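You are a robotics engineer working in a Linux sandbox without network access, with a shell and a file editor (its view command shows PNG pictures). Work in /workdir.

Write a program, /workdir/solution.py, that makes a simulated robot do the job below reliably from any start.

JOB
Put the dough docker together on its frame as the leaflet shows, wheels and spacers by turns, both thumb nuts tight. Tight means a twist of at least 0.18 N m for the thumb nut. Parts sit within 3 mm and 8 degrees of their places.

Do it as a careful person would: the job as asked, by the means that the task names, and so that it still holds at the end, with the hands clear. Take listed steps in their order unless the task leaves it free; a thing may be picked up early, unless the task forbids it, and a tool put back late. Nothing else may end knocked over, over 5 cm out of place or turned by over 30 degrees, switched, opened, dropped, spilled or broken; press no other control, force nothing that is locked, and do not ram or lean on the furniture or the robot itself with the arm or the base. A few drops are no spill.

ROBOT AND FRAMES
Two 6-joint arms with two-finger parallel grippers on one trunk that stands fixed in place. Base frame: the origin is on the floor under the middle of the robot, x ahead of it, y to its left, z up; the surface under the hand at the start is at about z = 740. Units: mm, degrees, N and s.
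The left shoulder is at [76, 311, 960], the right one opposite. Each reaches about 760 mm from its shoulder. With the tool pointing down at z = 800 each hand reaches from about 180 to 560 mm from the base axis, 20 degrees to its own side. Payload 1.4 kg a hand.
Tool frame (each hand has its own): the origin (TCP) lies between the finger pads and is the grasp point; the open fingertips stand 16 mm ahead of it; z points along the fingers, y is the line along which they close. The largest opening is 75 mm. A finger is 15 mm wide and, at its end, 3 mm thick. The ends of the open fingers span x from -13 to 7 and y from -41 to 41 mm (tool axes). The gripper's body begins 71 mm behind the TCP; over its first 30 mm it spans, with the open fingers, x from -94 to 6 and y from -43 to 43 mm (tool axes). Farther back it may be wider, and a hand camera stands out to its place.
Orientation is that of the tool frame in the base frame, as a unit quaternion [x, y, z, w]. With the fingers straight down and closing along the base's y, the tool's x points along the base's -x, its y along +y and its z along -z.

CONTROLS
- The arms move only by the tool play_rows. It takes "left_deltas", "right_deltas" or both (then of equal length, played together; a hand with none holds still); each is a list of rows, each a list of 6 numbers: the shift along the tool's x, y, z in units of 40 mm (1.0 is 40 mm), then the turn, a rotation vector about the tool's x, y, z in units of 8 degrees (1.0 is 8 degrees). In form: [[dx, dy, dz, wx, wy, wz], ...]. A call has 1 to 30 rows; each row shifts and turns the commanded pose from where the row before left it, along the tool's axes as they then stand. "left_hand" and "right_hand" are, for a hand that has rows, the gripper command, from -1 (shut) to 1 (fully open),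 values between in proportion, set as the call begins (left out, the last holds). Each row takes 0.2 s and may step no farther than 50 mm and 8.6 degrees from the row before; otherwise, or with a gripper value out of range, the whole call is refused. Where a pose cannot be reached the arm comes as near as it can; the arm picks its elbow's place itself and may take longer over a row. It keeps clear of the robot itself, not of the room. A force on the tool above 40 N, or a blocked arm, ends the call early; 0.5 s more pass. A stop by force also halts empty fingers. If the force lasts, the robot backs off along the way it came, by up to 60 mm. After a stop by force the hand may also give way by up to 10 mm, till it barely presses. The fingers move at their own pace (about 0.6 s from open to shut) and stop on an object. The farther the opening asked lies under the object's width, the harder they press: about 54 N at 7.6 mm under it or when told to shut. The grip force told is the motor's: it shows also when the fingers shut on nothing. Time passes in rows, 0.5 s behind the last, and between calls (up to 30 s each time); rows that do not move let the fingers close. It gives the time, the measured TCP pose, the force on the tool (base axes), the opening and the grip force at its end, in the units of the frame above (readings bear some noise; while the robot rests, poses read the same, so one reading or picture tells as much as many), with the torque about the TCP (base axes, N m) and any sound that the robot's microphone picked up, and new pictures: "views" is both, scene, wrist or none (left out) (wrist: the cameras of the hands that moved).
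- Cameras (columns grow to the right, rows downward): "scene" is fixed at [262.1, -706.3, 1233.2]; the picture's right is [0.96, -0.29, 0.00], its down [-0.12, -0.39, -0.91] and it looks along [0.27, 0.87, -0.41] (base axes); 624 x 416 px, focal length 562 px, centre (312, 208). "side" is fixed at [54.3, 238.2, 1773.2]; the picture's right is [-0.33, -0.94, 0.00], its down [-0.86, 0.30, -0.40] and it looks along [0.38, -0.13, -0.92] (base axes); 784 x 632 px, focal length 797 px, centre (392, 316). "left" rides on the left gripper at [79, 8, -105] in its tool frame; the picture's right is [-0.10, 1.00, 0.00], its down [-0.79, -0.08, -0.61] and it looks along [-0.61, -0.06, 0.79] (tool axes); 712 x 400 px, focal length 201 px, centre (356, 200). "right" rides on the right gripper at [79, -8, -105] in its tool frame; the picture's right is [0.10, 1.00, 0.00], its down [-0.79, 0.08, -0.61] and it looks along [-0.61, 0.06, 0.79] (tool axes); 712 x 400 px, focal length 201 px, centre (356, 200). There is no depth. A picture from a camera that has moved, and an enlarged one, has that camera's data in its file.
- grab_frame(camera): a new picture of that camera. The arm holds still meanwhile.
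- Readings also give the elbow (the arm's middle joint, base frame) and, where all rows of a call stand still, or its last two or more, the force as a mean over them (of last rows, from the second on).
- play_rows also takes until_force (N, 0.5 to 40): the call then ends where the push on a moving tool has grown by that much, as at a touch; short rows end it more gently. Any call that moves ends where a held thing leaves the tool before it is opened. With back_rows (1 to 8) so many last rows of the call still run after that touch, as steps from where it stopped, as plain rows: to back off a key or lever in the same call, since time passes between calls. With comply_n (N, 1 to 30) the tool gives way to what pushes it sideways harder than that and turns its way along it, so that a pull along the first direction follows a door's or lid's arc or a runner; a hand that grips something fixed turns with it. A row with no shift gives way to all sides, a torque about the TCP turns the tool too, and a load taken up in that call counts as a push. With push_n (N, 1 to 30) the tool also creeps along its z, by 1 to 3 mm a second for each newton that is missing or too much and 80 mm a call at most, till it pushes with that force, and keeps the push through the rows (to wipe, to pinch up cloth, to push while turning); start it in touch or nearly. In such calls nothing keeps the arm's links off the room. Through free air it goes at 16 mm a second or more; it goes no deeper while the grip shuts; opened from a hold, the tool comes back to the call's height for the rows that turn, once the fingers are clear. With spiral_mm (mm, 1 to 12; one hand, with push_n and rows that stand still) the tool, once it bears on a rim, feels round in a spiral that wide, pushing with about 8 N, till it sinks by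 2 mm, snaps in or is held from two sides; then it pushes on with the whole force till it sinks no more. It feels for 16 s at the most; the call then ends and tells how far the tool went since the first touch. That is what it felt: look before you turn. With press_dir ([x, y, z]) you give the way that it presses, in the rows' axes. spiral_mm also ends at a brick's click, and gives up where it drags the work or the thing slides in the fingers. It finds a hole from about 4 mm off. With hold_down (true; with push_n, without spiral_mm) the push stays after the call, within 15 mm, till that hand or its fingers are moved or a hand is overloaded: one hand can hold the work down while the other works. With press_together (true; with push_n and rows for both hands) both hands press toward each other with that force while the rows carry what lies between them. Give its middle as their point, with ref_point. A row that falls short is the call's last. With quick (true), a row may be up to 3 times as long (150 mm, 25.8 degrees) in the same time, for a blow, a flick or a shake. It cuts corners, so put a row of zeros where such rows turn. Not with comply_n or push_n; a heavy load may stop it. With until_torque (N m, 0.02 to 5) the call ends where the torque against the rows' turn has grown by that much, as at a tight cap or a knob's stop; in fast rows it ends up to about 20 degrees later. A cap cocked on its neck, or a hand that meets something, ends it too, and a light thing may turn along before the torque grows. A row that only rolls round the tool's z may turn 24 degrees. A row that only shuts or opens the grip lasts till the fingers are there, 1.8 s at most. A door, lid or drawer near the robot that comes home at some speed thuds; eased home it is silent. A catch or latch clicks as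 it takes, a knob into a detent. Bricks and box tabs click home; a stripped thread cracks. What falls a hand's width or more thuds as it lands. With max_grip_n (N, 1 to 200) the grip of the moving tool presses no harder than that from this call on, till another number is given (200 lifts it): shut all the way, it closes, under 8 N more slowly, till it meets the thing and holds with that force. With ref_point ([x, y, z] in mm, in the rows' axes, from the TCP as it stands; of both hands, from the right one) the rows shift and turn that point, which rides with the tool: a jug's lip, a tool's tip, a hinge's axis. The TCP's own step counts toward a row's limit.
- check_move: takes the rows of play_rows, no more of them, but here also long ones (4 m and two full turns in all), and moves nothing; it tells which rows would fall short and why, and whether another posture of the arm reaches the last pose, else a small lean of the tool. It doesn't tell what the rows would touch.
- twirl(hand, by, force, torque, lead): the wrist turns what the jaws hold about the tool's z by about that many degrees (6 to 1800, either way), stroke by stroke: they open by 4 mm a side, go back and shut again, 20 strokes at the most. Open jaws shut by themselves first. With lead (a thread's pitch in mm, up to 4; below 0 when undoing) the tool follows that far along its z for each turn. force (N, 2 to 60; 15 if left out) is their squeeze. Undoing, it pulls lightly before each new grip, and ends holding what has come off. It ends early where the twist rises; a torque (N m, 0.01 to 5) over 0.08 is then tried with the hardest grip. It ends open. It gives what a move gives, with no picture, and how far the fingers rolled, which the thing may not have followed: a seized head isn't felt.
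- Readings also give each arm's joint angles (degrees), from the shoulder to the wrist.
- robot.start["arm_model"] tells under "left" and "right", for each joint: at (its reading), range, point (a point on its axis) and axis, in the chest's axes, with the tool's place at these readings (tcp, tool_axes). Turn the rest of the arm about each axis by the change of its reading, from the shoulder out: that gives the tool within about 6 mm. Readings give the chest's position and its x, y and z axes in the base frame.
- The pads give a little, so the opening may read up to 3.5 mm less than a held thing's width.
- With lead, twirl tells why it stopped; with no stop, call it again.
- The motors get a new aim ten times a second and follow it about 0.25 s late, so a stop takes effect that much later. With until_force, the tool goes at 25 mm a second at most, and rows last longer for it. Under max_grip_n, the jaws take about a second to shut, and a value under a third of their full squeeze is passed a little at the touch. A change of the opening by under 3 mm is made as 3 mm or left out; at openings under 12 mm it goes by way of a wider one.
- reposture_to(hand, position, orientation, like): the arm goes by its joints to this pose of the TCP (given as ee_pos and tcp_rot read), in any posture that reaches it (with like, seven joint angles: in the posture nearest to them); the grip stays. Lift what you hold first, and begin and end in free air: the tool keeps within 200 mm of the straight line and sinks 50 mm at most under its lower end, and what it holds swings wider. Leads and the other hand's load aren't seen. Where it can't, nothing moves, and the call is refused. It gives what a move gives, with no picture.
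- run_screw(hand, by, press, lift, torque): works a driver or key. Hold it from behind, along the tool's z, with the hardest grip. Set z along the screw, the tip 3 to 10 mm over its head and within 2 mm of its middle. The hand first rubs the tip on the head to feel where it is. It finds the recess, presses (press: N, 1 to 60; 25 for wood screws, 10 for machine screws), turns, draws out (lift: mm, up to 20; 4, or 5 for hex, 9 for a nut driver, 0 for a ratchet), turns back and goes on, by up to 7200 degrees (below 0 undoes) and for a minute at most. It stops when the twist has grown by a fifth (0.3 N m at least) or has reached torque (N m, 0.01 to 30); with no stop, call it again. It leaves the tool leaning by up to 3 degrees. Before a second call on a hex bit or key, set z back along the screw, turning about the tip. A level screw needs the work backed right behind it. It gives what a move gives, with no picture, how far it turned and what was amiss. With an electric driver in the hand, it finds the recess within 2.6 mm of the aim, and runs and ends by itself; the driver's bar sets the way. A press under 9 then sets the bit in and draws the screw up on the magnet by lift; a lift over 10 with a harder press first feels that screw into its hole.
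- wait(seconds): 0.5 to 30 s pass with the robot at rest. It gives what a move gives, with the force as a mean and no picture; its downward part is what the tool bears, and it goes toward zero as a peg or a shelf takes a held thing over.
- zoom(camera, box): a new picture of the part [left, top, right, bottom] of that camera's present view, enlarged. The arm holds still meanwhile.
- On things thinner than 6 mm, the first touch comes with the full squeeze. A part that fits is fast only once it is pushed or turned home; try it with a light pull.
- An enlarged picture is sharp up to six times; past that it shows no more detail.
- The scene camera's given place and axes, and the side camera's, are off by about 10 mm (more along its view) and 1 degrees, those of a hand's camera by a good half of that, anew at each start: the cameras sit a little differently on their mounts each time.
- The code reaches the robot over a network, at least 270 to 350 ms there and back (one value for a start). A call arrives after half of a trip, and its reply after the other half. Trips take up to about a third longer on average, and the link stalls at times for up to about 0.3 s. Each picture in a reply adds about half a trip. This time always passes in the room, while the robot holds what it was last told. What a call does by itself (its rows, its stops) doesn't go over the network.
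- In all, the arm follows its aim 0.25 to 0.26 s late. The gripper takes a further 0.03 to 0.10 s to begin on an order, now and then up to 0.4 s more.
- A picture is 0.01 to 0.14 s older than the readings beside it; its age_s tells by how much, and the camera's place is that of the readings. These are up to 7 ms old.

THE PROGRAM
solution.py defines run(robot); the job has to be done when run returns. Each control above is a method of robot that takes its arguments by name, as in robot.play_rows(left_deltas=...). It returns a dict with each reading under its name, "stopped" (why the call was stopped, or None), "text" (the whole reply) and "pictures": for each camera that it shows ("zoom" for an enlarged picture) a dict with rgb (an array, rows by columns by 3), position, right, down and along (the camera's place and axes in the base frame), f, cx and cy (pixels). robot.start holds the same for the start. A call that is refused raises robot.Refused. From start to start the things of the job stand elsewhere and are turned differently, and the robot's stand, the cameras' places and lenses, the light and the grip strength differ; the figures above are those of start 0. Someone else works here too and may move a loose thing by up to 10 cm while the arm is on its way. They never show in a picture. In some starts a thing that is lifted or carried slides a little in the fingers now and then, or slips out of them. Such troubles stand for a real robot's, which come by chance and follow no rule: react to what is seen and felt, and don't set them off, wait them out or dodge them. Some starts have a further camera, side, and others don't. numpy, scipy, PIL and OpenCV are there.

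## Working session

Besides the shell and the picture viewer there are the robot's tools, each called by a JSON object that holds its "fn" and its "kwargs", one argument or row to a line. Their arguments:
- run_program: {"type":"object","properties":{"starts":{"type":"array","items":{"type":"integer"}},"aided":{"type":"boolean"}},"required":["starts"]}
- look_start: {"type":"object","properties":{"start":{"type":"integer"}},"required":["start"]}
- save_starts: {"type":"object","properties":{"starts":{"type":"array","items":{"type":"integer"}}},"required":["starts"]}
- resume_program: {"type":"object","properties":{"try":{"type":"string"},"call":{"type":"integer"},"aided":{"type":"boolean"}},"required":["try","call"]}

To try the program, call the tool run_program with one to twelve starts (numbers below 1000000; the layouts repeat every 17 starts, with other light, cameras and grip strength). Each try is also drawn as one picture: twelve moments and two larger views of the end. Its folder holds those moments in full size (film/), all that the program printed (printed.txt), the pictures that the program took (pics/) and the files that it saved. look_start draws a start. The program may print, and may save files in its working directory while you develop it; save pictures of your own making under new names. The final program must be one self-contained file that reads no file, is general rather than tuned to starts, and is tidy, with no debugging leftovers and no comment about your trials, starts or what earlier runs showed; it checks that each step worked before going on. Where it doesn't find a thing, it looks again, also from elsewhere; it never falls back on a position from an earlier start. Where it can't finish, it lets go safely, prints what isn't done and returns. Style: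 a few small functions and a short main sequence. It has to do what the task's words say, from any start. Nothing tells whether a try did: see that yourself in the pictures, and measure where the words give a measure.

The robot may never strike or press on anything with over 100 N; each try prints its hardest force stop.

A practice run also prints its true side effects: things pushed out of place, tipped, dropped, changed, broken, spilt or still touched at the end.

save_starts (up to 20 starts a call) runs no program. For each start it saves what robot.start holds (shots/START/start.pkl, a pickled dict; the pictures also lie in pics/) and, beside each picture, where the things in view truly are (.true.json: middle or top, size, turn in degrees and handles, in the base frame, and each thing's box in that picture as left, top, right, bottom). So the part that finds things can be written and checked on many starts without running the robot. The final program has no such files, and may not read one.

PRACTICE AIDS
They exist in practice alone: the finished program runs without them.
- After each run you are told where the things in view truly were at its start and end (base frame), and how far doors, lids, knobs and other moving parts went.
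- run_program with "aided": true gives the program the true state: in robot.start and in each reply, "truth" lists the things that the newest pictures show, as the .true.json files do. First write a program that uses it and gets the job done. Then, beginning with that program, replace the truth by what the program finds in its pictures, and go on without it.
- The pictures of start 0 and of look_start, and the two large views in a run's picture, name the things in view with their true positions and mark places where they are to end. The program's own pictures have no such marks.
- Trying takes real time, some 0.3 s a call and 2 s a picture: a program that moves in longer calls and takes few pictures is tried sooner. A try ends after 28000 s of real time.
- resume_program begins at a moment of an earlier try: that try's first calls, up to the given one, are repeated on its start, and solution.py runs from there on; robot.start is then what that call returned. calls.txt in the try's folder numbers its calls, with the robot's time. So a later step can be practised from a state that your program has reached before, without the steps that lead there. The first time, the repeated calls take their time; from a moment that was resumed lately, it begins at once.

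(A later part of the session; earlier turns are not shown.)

View /workdir/a.png

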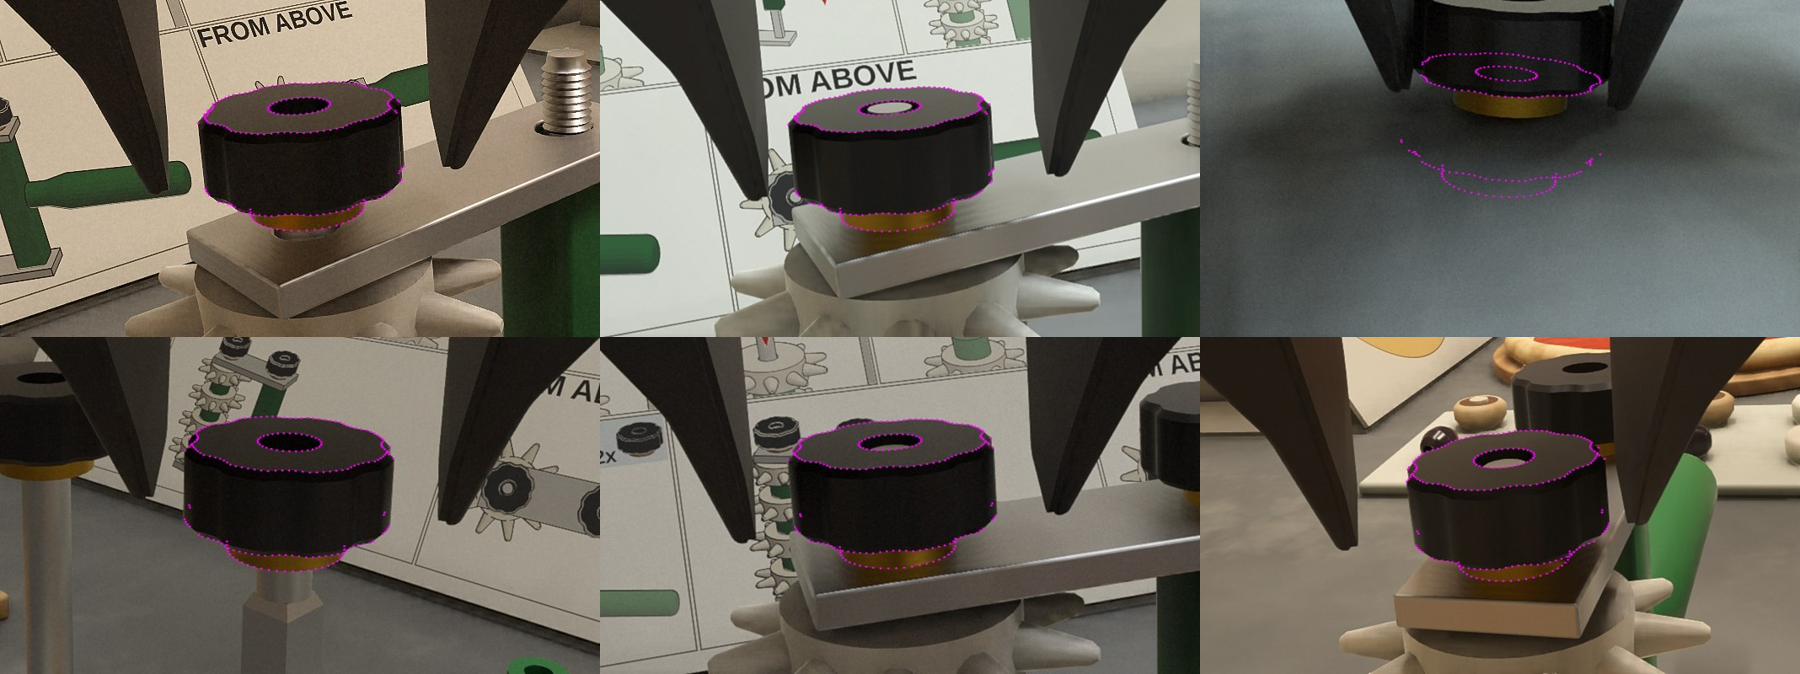

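```bash
cd /workdir && wc -l src/*.py && cat build.sh && cat exp16.py && cat cp.py cfg.py
```

```text
  169 src/a_geo.py
  189 src/b_fit.py
  107 src/c_models.py
  221 src/d_arm.py
   87 src/dev.py
   83 src/e_calib.py
  110 src/f_kinds.py
  184 src/g_see.py
  101 src/h_plan.py
  331 src/i_work.py
   93 src/j_nut.py
 1675 total
#!/bin/bash
# usage: build.sh extra.py...
cat src/[a-c]_*.py src/dev.py src/[d-y]_*.py "$@" > solution.py; python3 -m py_compile solution.py
def run(robot):
    import os
    robot=Spy(robot);DBG(os.getcwd())
    try:n=int(os.getcwd().split('start')[-1].split('/')[0])
    except ValueError:n=int(abs(robot.start['left_ee_pos'][0])*10)
    steps=STEPS[9:] if n==6 else STEPS if n%2 else STEPS[:9]+STEPS[:8:-1]
    arms=[Arm(robot,h) for h in('left','right')]
    for a in arms:park(a)
    nest=find_nest(arms);nest=calibrate(arms,nest);DBG('nest',nest[:3,3],robot.t)
    bench=Bench(arms,nest);bench.survey([LEAFLET,BOARD]+PARTS)
    CHECKPOINT(bench,'survey')
    try:
        for k,(kind,seat) in enumerate(steps):
            thing=persist(bench,put_on,kind,seat)
            if kind is NUT:
                CHECKPOINT(bench,f'latched{k}')
                persist(bench,tighten,thing,seat)
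            CHECKPOINT(bench,f'step{k}')
    except Trouble as t:print('gave up',k,t)
    for a in arms:park(a)
    print(robot.t,time.process_time())
def find_cp(robot):
    import glob
    def d(f):
        a=pickle.load(open(f,'rb'))['arms'];return sum(norm(a[s]['read_pose'][:3,3]-robot.start[s+'_ee_pos']) for s in a)
    f=min(glob.glob('/workdir/runs/%s/cp_%s.pkl'%FROM),key=d);DBG(f,d(f))
    return RESTORE(f,robot)
FROM=('021_*','s25')
```

```bash
cd /workdir && cat src/a_geo.py src/b_fit.py src/c_models.py src/dev.py
```

```text
"""Puts the dough docker together: wheels and spacers by turns, handle, side plate, two thumb nuts.

Everything is measured with the hand cameras. Outline models of the parts are fitted to the
pictures, and views of the frame's wooden nest calibrate each arm's joint offsets.
Units are mm and radians; a pose is a 4 x 4 matrix, and most helpers also take stacks of them.
"""
from contextlib import suppress
from dataclasses import dataclass
from functools import cache

import cv2
import numpy as np
from numpy.linalg import norm
from scipy import ndimage
from scipy.optimize import least_squares
from scipy.spatial.transform import Rotation

DEG = np.pi / 180
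X, Y, Z = np.eye(3)
TABLE = 740.0
NEST_HEIGHT = 19.0
ROD_Y, POST_Y, STUD_TOP = 26.0, -26.0, 107.5    # in the nest's axes, from the middle of its top
THREAD, PITCH = 5.0, 1.25       # how far below a stud's tip its thread takes a nut, and the thread's pitch


class Trouble(Exception):
    """A step did not work; it may be tried again."""


# ---------------------------------------------------------------- poses

def rot(v):
    v = np.asarray(v, float)
    return Rotation.from_rotvec(v.reshape(-1, 3)).as_matrix().reshape(v.shape + (3,))


def rotvec(R):
    return Rotation.from_matrix(R.reshape(-1, 3, 3)).as_rotvec().reshape(R.shape[:-1])


def pose(R=np.eye(3), p=(0, 0, 0)):
    R, p = np.asarray(R, float), np.asarray(p, float)
    T = np.zeros(np.broadcast_shapes(R.shape[:-2], p.shape[:-1]) + (4, 4))
    T[..., :3, :3], T[..., :3, 3], T[..., 3, 3] = R, p, 1
    return T


def inv(T):
    return np.linalg.inv(T)


def apply(T, points):
    """Points (n x 3) as seen from outside the pose T."""
    return np.asarray(points, float) @ np.swapaxes(T[..., :3, :3], -1, -2) + T[..., None, :3, 3]


def at(T, point):
    return T[..., :3, :3] @ np.asarray(point, float) + T[..., :3, 3]


def corners(T, half):
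    return apply(T, (np.array(list(np.ndindex(2, 2, 2))) * 2 - 1) * np.asarray(half, float))


def skin(eight, step):
    """Points at most a step apart on the surface of a block with these eight corners."""
    points = np.reshape(eight, (2, 2, 2, 3))
    for axis in range(3):
        a, b = np.moveaxis(points, axis, 0)
        points = np.linspace(a, b, int(2 + norm(b - a, axis=-1).max() / step), axis=axis)
    outer = np.pad(np.zeros(np.array(points.shape[:3]) - 2, bool), 1, constant_values=True)
    return points[outer]


def spins(n, axis=Z):
    return pose(rot(np.outer(np.arange(n) * 2 * np.pi / n, axis)))


def shifted(T, by):
    return pose(p=by) @ T


def turned(T, v, about):
    R = rot(v)
    return pose(R, about - R @ about) @ T


def twist(T):
    return np.concatenate([T[..., :3, 3], rotvec(T[..., :3, :3])], -1)


def untwist(x):
    return pose(rot(x[..., 3:]), x[..., :3])


def unit(v):
    return v / (norm(v, axis=-1, keepdims=True) + 1e-12)


def bearing(v):
    return np.arctan2(v[..., 1], v[..., 0])


def wrap(angle, period=2 * np.pi):
    return (angle + period / 2) % period - period / 2


def angle_about(axis, a, b):
    """The turn about an axis that takes direction a towards direction b."""
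    return np.arctan2(np.cross(a, b) @ axis, (a * b).sum(-1) - (a @ axis) * (b @ axis))


def turn_onto(a, b):
    """Rotation vector of the shortest turn from direction a to direction b."""
    axis = np.cross(a, b)
    return unit(axis) * np.arctan2(norm(axis), a @ b)


def pointing(p, heading, tilt):
    """The tool at p, leaning from straight down towards the heading, its fingers closing level."""
    R = rot(np.multiply.outer(heading, Z)) @ rot(np.multiply.outer(tilt, -Y)) @ np.diag([-1.0, 1, -1])
    return pose(R, p)


def between(A, B, mm, deg):
    """Poses on the straight way from A (left out) to B, in steps of at most that size."""
    v, d = rotvec(A[:3, :3].T @ B[:3, :3]), B[:3, 3] - A[:3, 3]
    n = int(max(1, np.ceil(norm(d) / mm), np.ceil(norm(v) / DEG / deg)))
    s = np.arange(1, n + 1)[:, None] / n
    return pose(A[:3, :3] @ rot(v * s), A[:3, 3] + d * s)


class Solid:
    """A box, or an upright cylinder if only its radius and half height are given."""

    def __init__(self, half, T=np.eye(4)):
        self.half, self.pose = np.array(half, float), T

    def placed(self, T):
        return Solid(self.half, T @ self.pose)

    def points(self):
        """Points on its surface."""
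        if len(self.half) == 3:
            return skin(corners(self.pose, self.half), max(6, self.half.max() / 6))
        radius, half = self.half
        upright = np.outer(np.linspace(-half, half, int(3 + half / 5)), Z) + radius * X
        return apply(self.pose @ spins(12), upright).reshape(-1, 3)

    def distance(self, points):
        local = abs((points - self.pose[:3, 3]) @ self.pose[:3, :3])
        if len(self.half) == 2:
            local = np.stack([np.hypot(local[..., 0], local[..., 1]), local[..., 2]], -1)
        beyond = local - self.half
        return norm(np.maximum(beyond, 0), axis=-1) + np.minimum(beyond.max(-1), 0)


def block(middle, half):
    return Solid(half, pose(p=middle))


def clearance(solids, clouds, margins=0):
    """For each cloud of points, how far it stays from the solids, less its points' margins."""
    least = np.full(clouds.shape[:-2], np.inf)
    for solid in solids:
        least = np.minimum(least, (solid.distance(clouds) - margins).min(-1))
    return least


# ---------------------------------------------------------------- fitting outlines to pictures

# Weights on the logarithm of red, green and blue that are larger inside a thing than beside it.
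WOOD, STEEL, GREEN = (1, 0, -1), (-1, 0, 1), (-0.6, 1, -0.4)
LIGHT, DARK, ANY = (0.33, 0.33, 0.33), (-0.33, -0.33, -0.33), (0, 0, 0)


class Picture:
    def __init__(self, shot):
        self.rgb = shot['rgb'][..., :3].astype(np.float32)
        self.f, self.centre = shot['f'], np.array([shot['cx'], shot['cy']]) - 0.5
        self.size = np.array(self.rgb.shape[1::-1])
        self.free = np.pad(np.ones(self.size[::-1] - 8, np.uint8), 4)
        axes = np.array([shot['right'], shot['down'], shot['along']]).T
        self.read_pose = pose(Rotation.from_matrix(axes).as_matrix(), shot['position'])

    def project(self, points):
        return self.f * points[..., :2] / np.maximum(points[..., 2:], 1) + self.centre

    def hide(self, points):
        """Leaves out what is covered by a block with these corners."""
        hull = cv2.convexHull(self.project(points).round().astype(np.int32))
        cv2.fillConvexPoly(self.free, hull, 0)
        cv2.polylines(self.free, [hull], True, 0, int(3 + self.f / 100))

    def shows(self, pixels):
        pixels = np.clip(pixels, 0, self.size - 1).astype(int)
        return self.free[pixels[..., 1], pixels[..., 0]] > 0

    def sample(self, pixels):
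        grid = pixels.reshape(len(pixels), -1, 2).astype(np.float32)
        colours = cv2.remap(self.rgb, grid, None, cv2.INTER_LINEAR, borderMode=cv2.BORDER_REPLICATE)
        return colours.reshape(pixels.shape[:-1] + (3,))


# An outline has a row for each sample: its place, its direction, the way outwards and the tone inside.

def line(a, b, out, tone, step=3.0):
    a, b = np.array(a, float), np.array(b, float)
    n = max(2, int(norm(b - a) / step))
    places = a + np.outer((np.arange(n) + 0.5) / n, b - a)
    return np.c_[places, np.tile(np.r_[unit(b - a), out, tone], (n, 1))]


def circle(centre, radius, tone, n=48):
    """A level circle, or with a radius for each of the n samples any closed curve round the centre."""
    angle = np.arange(n) * 2 * np.pi / n
    out = np.c_[np.cos(angle), np.sin(angle), 0 * angle]
    places = centre + np.reshape(radius, (-1, 1)) * out
    along = unit(np.roll(places, -1, 0) - np.roll(places, 1, 0))
    return np.c_[places, along, np.cross(along, Z), np.tile(tone, (n, 1))]


def drum(radius, half, eye, tone, n=48, bevel=0.0):
    """The rims of an upright cylinder: its silhouette, and the near edge of the face that shows."""
    rows = []
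    for s in (-1, 1):
        rim, lip = circle(s * (half - bevel) * Z, radius, tone, n), circle(s * half * Z, radius - bevel, tone, n)
        rim[:, 8] = lip[:, 8] = s
        view, face = eye - rim[:, :3], s * eye[2] > half
        side, slope = (view[:, :2] * rim[:, 6:8]).sum(1) > 0, (view * rim[:, 6:9]).sum(1) > 0
        rows += [rim[side != slope], lip[slope != face], toneless(lip[slope & face & (side | (bevel > 0))])]
    return np.vstack(rows)


def toneless(outline):
    return np.c_[outline[:, :9], 0 * outline[:, 9:]]


def rounded(outline, radius, eye):
    """The silhouette of a body that lies this much outside the one outlined, with round edges."""
    normal = unit(np.cross(outline[:, 3:6], outline[:, :3] - eye))
    normal *= np.sign((normal * outline[:, 6:9]).sum(1, keepdims=True))
    return np.c_[outline[:, :3] + radius * normal, outline[:, 3:6], normal, outline[:, 9:]]


def moved(outline, T):
    return np.c_[apply(T, outline[:, :3]), outline[:, 3:6] @ T[:3, :3].T, outline[:, 6:9] @ T[:3, :3].T, outline[:, 9:]]


def clear_of(solids, outline, eye, span=(-90, 70)):
    """The samples whose lines of sight meet no solid within this span in front of them and behind them."""
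    rays = outline[:, None, :3] + unit(outline[:, None, :3] - eye) * np.arange(*span, 3.0)[:, None]
    return outline[clearance(solids, rays) > 0]


def flanks(a, b, radii, eye, tone, step=3.0):
    """The two silhouette lines of a cylinder or slim cone from a to b."""
    a, b = np.array(a, float), np.array(b, float)
    ra, rb = np.broadcast_to(radii, 2)
    axis = unit(b - a)
    along = (eye - a) @ axis
    view = eye - a - along * axis
    cos = np.clip((ra + (rb - ra) * along / norm(b - a)) / norm(view), -1, 1)
    outs = [cos * unit(view) + s * np.sqrt(1 - cos ** 2) * np.cross(axis, unit(view)) for s in (-1, 1)]
    return np.vstack([line(a + ra * o, b + rb * o, o, tone, step) for o in outs])


def box(low, high, eye, tone, inner=None, step=3.0):
    """The silhouette of a box and, with a tone for them, the edges between its visible faces."""
    ends = np.array([low, high], float)
    seen = np.array([eye < ends[0], eye > ends[1]])
    rows = [np.zeros((0, 12))]
    for k, a, b in np.ndindex(3, 2, 2):
        i, j = (k + 1) % 3, (k + 2) % 3
        faces = int(seen[a, i]) + int(seen[b, j])
        if faces == 1 or (faces == 2 and inner is not None):
            edge, out = ends.copy(), np.zeros(3)
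            edge[:, i], edge[:, j], out[i], out[j] = ends[a, i], ends[b, j], 2 * a - 1, 2 * b - 1
            rows.append(line(*edge, out, tone if faces == 1 else inner, step))
    return np.vstack(rows)


def contour(picture, T, outline):
    """Pixels and outward normals of an outline whose pose in the camera is T."""
    points = apply(T, outline[:, :3])
    pixels = picture.project(points)
    along = picture.project(points + 0.1 * outline[:, 3:6] @ T[:3, :3].T) - pixels
    out = picture.project(points + 0.1 * outline[:, 6:9] @ T[:3, :3].T) - pixels
    normals = unit(np.c_[along[:, 1], -along[:, 0]])
    return pixels, normals * np.where((normals * out).sum(1) < 0, -1, 1)[:, None]


def find_edges(picture, pixels, normals, tones, reach):
    """For each sample, how far along its normal the best edge of the right tone lies, and its weight."""
    k = np.arange(-reach - 3, reach + 4.0)
    base = pixels[:, None] + k[:, None] * normals[:, None]
    across = np.c_[-normals[:, 1], normals[:, 0]][:, None]
    profile = sum(picture.sample(base + a * across) for a in (-1, 0, 1)) / 3
    slope = norm(profile[:, 2:] - profile[:, :-2], axis=2)[:, 1:-1]
    tone = (np.log(profile + 8) * tones[:, None]).sum(2)
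    drop = (tone[:, :-6] + tone[:, 1:-5] - tone[:, 6:] - tone[:, 5:-1]) / 2
    right_tone = np.where(tones.any(1)[:, None], np.clip(drop / 0.25, 0, 1), 1)
    middle = slope[:, 1:-1]
    strength = middle / (middle + 12) * right_tone * (middle >= slope[:, :-2]) * (middle >= slope[:, 2:])
    best = np.argmax(strength * np.exp(-0.5 * (k[3:-3] / (0.9 * reach)) ** 2), 1)
    rows = np.arange(len(pixels))
    a, b, c = (slope[rows, best + i] for i in range(3))
    offset = k[3:-3][best] + np.clip(0.5 * (a - c) / np.minimum(a - 2 * b + c, -1e-3), -0.5, 0.5)
    return offset, np.clip((strength[rows, best] - 0.2) / 0.4, 0, 1)


def fit(model, picture, T, sigma, reaches=(16, 11, 7, 5, 3, 3)):
    """Refines the pose T of a model in the camera; sigma tells how far it may be off, in its own axes.

    Returns the pose, the share of the outline that was found, and the pose's information matrix.
    """
    start, prior = T, np.diag(1 / np.square(sigma))
    for reach in reaches:
        outline = model(inv(T)[:3, 3])
        pixels, normals = contour(picture, T, outline)
        seen = picture.shows(pixels)
        if seen.sum() < 12:
            return start, 0.0, prior
        outline, pixels, normals = outline[seen], pixels[seen], normals[seen]
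        offset, found = find_edges(picture, pixels, normals, outline[:, 9:], reach)
        edges = pixels + offset[:, None] * normals
        for step in range(5):
            points = apply(T, outline[:, :3])
            miss = ((edges - picture.project(points)) * normals).sum(1)
            pull = np.c_[normals, -(normals * points[:, :2]).sum(1) / points[:, 2]]
            pull = pull * picture.f / points[:, 2:] @ T[:3, :3]
            jacobian = np.c_[pull, np.cross(outline[:, :3], pull)]
            scale = max(0.7, 0.5 * reach * 0.7 ** step) if reach > 3 else 0.7
            weight = found / (1 + (miss / scale) ** 2) ** 2 / (2 * scale) ** 2
            information = jacobian.T @ (jacobian * weight[:, None]) + prior
            T = T @ untwist(np.linalg.solve(
                information, jacobian.T @ (weight * miss) + prior @ twist(inv(T) @ start)))
    return T, np.sum((found > 0.3) & (abs(miss) < 1.5)) / max(seen.sum(), 0.5 * len(seen)), information


def slide(model, picture, T, reach):
    """Swings a pose about the camera, by up to reach pixels, to where the model's tones match best."""
    outline = model(inv(T)[:3, 3])
    outline = outline[::1 + len(outline) // 200]
    pixels, normals = contour(picture, T, outline)
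    step = max(1.0, reach / 20)
    k = np.arange(-reach, reach + 1, step)
    shifts = np.stack(np.meshgrid(k, k), -1).reshape(-1, 2)
    places, gap = pixels[:, None] + shifts, max(3, 1.5 * step) * normals[:, None]
    contrast = np.log(picture.sample(places - gap) + 8) - np.log(picture.sample(places + gap) + 8)
    tones = outline[:, None, 9:]
    match = np.where(tones.any(2), (contrast * tones).sum(2), abs(contrast).mean(2))
    match = np.clip(match / 0.3, -1, 1) * picture.shows(places)
    middle = np.clip(pixels, 0, picture.size).mean(0) - picture.centre
    best = middle + shifts[np.argmax(match.mean(0))]
    return pose(rot(turn_onto(np.r_[middle, picture.f], np.r_[best, picture.f]))) @ T


# ---------------------------------------------------------------- outlines of the things, as seen from an eye

LEANING = pose(rot(30 * DEG * Y))


def nest_outline(eye):
    rows = []
    for s in (-1, 1):
        x, tone = (40.3 * s, LIGHT) if s * eye[0] > 40 else (39.4 * s, WOOD)
        rows.append(line([x, -70, 0], [x, 70, 0], s * X, tone))
        y, tone = (71.0 * s, LIGHT) if s * eye[1] > 71 else (70.8 * s, WOOD)
        rows.append(line([-39, y, 0], [39, y, 0], s * Y, tone))
        rows.append(line([13.3 * s, -39, 0], [13.3 * s, 39, 0], s * X, STEEL))
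        rows.append(line([-13, 39.9 * s, 0], [13, 39.9 * s, 0], s * Y, STEEL))
    return np.vstack(rows + [post_outline(eye), flanks([0, ROD_Y, 4], [0, ROD_Y, 92], 3.98, eye, ANY)])


def post_outline(eye):
    edges = box([-4, POST_Y - 4, 2], [4, POST_Y + 4, 86], eye, ANY)
    return edges[abs(edges[:, 5]) > 0.9]


def stud_outline(eye, y):
    foot = circle([0, y, STUD_TOP - 12.4], 3.98, ANY, 32)
    return np.vstack([circle([0, y, STUD_TOP], 3, ANY, 24), flanks([0, y, 97], [0, y, 105], 3.98, eye, ANY, 0.8),
                      foot[(unit(eye - foot[:, :3]) * foot[:, 6:9]).sum(1) > 0.2]])


def frame_outline(eye):
    return np.vstack([nest_outline(eye), stud_outline(eye, ROD_Y), stud_outline(eye, POST_Y)])


def board_outline(eye):
    return box([-94, -99, -9], [94, 99, 0], eye, WOOD, ANY, 4)


def leaflet_outline(eye):
    """It leans back from its lower edge."""
    up = LEANING[:3, 2]
    return np.vstack([line(-210 * Y, 210 * Y, -up, LIGHT, 4), line(297 * up - 210 * Y, 297 * up + 210 * Y, up, ANY, 12)]
                     + [line(s * 210 * Y, s * 210 * Y + 297 * up, s * Y, ANY, 6) for s in (-1, 1)])


def finger_outline(opening):
    rows = []
    for s in (-1, 1):
        def place(x, thickness, z):
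            return x, s * (opening / 2 + thickness), z
        rows += [line(place(5.06, 0.8, 13.6), place(5.06, 2.2, 13.6), X + Z, DARK, 0.3),
                 line(place(5.0, 3.49, 10), place(5.29, 7.62, -13.7), s * Y, DARK, 1.5),
                 line(place(5.29, 7.62, -13.7), place(5.6, 16.34, -35), s * Y, DARK, 1.5),
                 line(place(-7.86, 0, 13.17), place(-40.66, 1.47, -25), -s * Y, DARK, 2)]
    return np.vstack(rows)


def bore(centre, radius, half, eye, tone):
    """The mouth of a hole on the face that is turned to the eye, if there is one."""
    return circle(centre + np.sign(eye[2]) * half * Z, radius, tone, 32)[:32 * (abs(eye[2]) > half + 8)]


def wheel_outline(eye):
    spikes = []
    for out in rot(np.outer(range(10), 36 * DEG * Z)) @ X:
        view = unit(25.89 * out - eye)
        side = unit(np.cross(view, out))
        end = np.cross(side, view)
        tip = 25.89 * out + 1.77 * end
        spikes += [flanks(18.5 * out, 25.89 * out, (3.17, 1.77), eye, LIGHT, 1.4),
                   line(tip - 0.3 * side, tip + 0.3 * side, end, LIGHT)]
    return np.vstack([clear_of([Solid((17, 6))], np.vstack(spikes), eye), drum(17, 6, eye, LIGHT, 90),
                      bore(0, 4.45, 6, eye, DARK)])


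def spacer_outline(eye):
    return np.vstack([drum(9.47, 6.02, eye, GREEN, 64), flanks(-5.3 * Z, 5.3 * Z, 9.47, eye, GREEN, 0.9),
                      bore(0, 4.47, 6.02, eye, DARK)])


def nut_outline(eye):
    """The knob is centred on the origin, with the brass boss below it."""
    lobes = 13.95 - 0.77 * np.maximum(0, np.cos(np.arange(96) * 30 * DEG) + 0.06)
    boss = np.vstack([drum(8, 9.53, eye, WOOD), flanks(-9.53 * Z, -5.5 * Z, 8, eye, WOOD, 0.5)])
    boss = boss[boss[:, 2] < 0]
    return np.vstack([drum(lobes, 5.5, eye, DARK, 96, 0.93), bore(0, 4.24, 5.5 if eye[2] > 0 else 9.53, eye, ANY),
                      clear_of([Solid((13.3, 5.3))], boss, eye) if eye[2] > -5.5 else boss])


def plate_outline(eye):
    half = np.array([12.7, 38.7, 2.3])
    return np.vstack([box(-half, half, eye, ANY, ANY, 1.7)] + [bore(y * Y, 4.8, 2.37, eye, ANY) for y in (-26, 26)])


def handle_outline(eye):
    """The tube lies along z, the grip along x."""
    half, along = np.array([6.52, 6.52, 42.5]), pose(rot(90 * DEG * Y))
    tube = rounded(box(-half, half, eye, GREEN, step=2.3), 2.6, eye)
    own = at(inv(along), eye)
    end = drum(6.1, 113.4, own, GREEN, 32)
    end = end[end[:, 9:].any(1)]
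    grip = np.vstack([flanks(17.9 * Z, 34.1 * Z, (7.75, 11.3), own, GREEN, 2.3),
                      flanks(34.1 * Z, 113.4 * Z, 11.3, own, GREEN, 2.3), rounded(end[end[:, 2] > 0], 5.2, own)])
    mouth = [line(R @ [4.5, -4, 0], R @ [4.5, 4, 0], R @ X, DARK, 1.6) for R in rot(np.outer(range(4), 90 * DEG * Z))]
    mouth = moved(np.vstack(mouth), pose(p=np.sign(eye[2]) * 45.1 * Z))[:20 * (abs(eye[2]) > 70)]
    return np.vstack([clear_of([Solid((11.3, 48), along @ pose(p=60 * Z))], tube, eye),
                      clear_of([Solid(half + 1)], moved(grip, along), eye), mouth])


import pickle,time
from PIL import Image
np.set_printoptions(precision=2,suppress=True,linewidth=200)
def DBG(*a):
    with open('log.txt','a') as f: print(*[('%.2f'%x if isinstance(x,(float,np.floating)) else x) for x in a],file=f)
def truth(robot,word,reply=None):
    return [t for t in (reply or robot.start)['truth'] if word in t['name']]
def fixed_zoom(robot,cam,c,half,name=None):
    p=Picture(robot.start['pictures'][cam]);u=p.project(apply(inv(p.read_pose),corners(pose(p=c),half)))
    size=p.size*np.clip((np.ptp(u,axis=0)/p.size).max(),1/6,1);k=np.clip((u.min(0)+u.max(0)-size)/2,0,p.size-size)
    r=robot.zoom(camera=cam,box=np.r_[k,k+size].tolist())
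    if name:Image.fromarray(r['pictures']['zoom']['rgb']).save(name+'.png')
    return r
def draw(pic,T,model,scale=1,im=None,col=(255,0,255)):
    if im is None: im=cv2.resize(pic.rgb.astype(np.uint8),None,fx=scale,fy=scale,interpolation=cv2.INTER_CUBIC)
    u,n=contour(pic,T,model(inv(T)[:3,3]))
    for p in u[pic.shows(u)]:cv2.circle(im,tuple(np.round(((p+.5)*scale-.5)*16).astype(int)),10,col,-1,cv2.LINE_AA,4)
    return im
def save(pic,name): Image.fromarray(pic if isinstance(pic,np.ndarray) else pic.rgb.astype(np.uint8)).save(name+'.png')
def keep(pic): 
    d=dict(pic.__dict__);d['rgb']=pic.rgb.astype(np.uint8);return d
def revive(d):
    p=Picture.__new__(Picture);p.__dict__.update(d);p.rgb=d['rgb'].astype(np.float32);p.__dict__.setdefault('free',np.pad(np.ones(p.size[::-1]-8,np.uint8),4));return p
def dump_state(arms,nest,name='state.pkl'):
    pickle.dump(dict(nest=nest,arms={a.side:{k:(keep(v) if k=='lens' else v) for k,v in a.__dict__.items() if k not in('robot','reply')} for a in arms}),open(name,'wb'))


class Spy:
    """counts calls, keeps the last truth"""
    def __init__(s,r,n=0): s.r=r;s.start=r.start;s.Refused=r.Refused;s.last=r.start;s.n=n;s.t=0
    def __getattr__(s,k):
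        def f(**kw):
            x=getattr(s.r,k)(**kw);s.n+=1;s.t=x.get('time',s.t)
            if x.get('truth'):s.last=x
            if x.get('stopped'):DBG('  STOPPED',k,x['stopped'])
            for l in x['text'].split('\n'):
                if 'sound' in l.lower() or 'heard' in l.lower() or 'out of reach' in l:DBG('  SOUND',l)
            return x
        return f
def CHECKPOINT(bench,name):
    r=bench.arms[0].robot
    d=dict(n=r.n,nest=bench.nest,busy=bench.busy and bench.busy.side,things=[(t.kind.name,t.pose,t.loose) for t in bench.things],
           arms={a.side:{k:(keep(v) if k=='lens' else v) for k,v in a.__dict__.items() if k not in('robot','reply')} for a in bench.arms})
    pickle.dump(d,open(f'cp_{name}.pkl','wb'));DBG('CHECKPOINT',name,'call',r.n,'time',r.t)
def RESTORE(path,robot=None):
    d=pickle.load(open(path,'rb'));arms=[];robot=robot and Spy(robot,d['n'])
    for side,v in d['arms'].items():
        a=Arm.__new__(Arm);a.__dict__.update(v);a.lens=revive(a.lens);a.robot=robot;arms.append(a)
        if a.aim.shape==(6,):
            A,B=a.forward(a.aim),a.forward(a.aim-a.sag);a.aim=A;a.sag=np.r_[(A-B)[:3,3],rotvec(A[:3,:3]@B[:3,:3].T)];a.limits[0,2]=ELBOW_LEAST
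        if robot and side+'_ee_pos' in robot.start:a.take(robot.start)
    b=Bench(arms,d['nest']);K={k.name:k for k in [NEST,BOARD,LEAFLET]+PARTS}
    b.things=[Thing(K[n],T,l) for n,T,l in d['things']];b.busy=next((a for a in arms if a.side==d['busy']),None)
    return b
def SHOW(picture,T,outline,name):
    SHOW.n=getattr(SHOW,'n',0)+1
    im=draw(picture,inv(picture.pose)@T,outline) if T is not None else picture.rgb.astype(np.uint8)
    Image.fromarray(im[::-1,::-1].copy()).save(f'v{SHOW.n:03d}_{name}.jpg',quality=88)


def describe(b,p):
    if not np.isfinite(p.cost):return '%s@%d,%d INF'%(p.thing.kind.name[:2],*p.thing.place[:2])
    G=p.thing.pose@p.spin@p.hold
    return '%s@%d,%d %s c%.1f t%d h%d%s'%(p.thing.kind.name[:2],*p.thing.place[:2],p.arm.side[0],p.cost,np.degrees(np.arcsin(-G[2,0])),np.degrees(wrap(bearing(np.cross(G[:3,1],Z))-p.arm.azimuth(G[:3,3]))),'' if p.rest is None else ' ->%d,%d y%d T%d'%(*p.rest[:2,3],np.degrees(bearing(p.rest[:3,0])),np.degrees(np.arccos(p.rest[2,2]))))
def TRUE_ERROR(d):
    try:
        r=d.arm.robot;word=d.kind.name.split()[-1];p=(d.bench.load or d.thing).pose[:3,3]
        n=min(truth(r,word,r.last),key=lambda t:norm(np.array(t['centre'])-p));f=truth(r,'frame',r.last)[0]
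        return 'true',(np.array(n['centre'])-np.array(f['centre'])).tolist(),'tilts',n['tilt'],f['tilt'],'yaws',n['yaw'],f['yaw']
    except Exception as x:return ''


def JOINTLOG(arm,aims=None,free=None):
    import sys
    if aims is not None:
        f=sys._getframe(2);names=[]
        while f and len(names)<4:names.append(f.f_code.co_name);f=f.f_back
        JOINTLOG.row=dict(side=arm.side,aims=np.array(aims),free=free,target=arm.target.copy(),sag=arm.sag.copy(),lead=arm.lead.copy(),before=arm.angles(arm.read_pose),who=names)
    else:
        with open('joints.pkl','ab') as f:pickle.dump(dict(JOINTLOG.row,read=arm.angles(arm.read_pose),miss=arm.miss,ft=arm.reply[arm.side+'_ft_force'],tq=arm.reply[arm.side+'_wrist_torque'],n=getattr(arm.robot,'n',0)),f)




def PROBE(w,twist):
    if twist>.09 and 'truth' in w.arm.robot.start:
        w.arm.look(corners(pose(p=w.thing.place),(30,30,20)));DBG('    probe',twist,w.depth,TRUE_ERROR(w))
```

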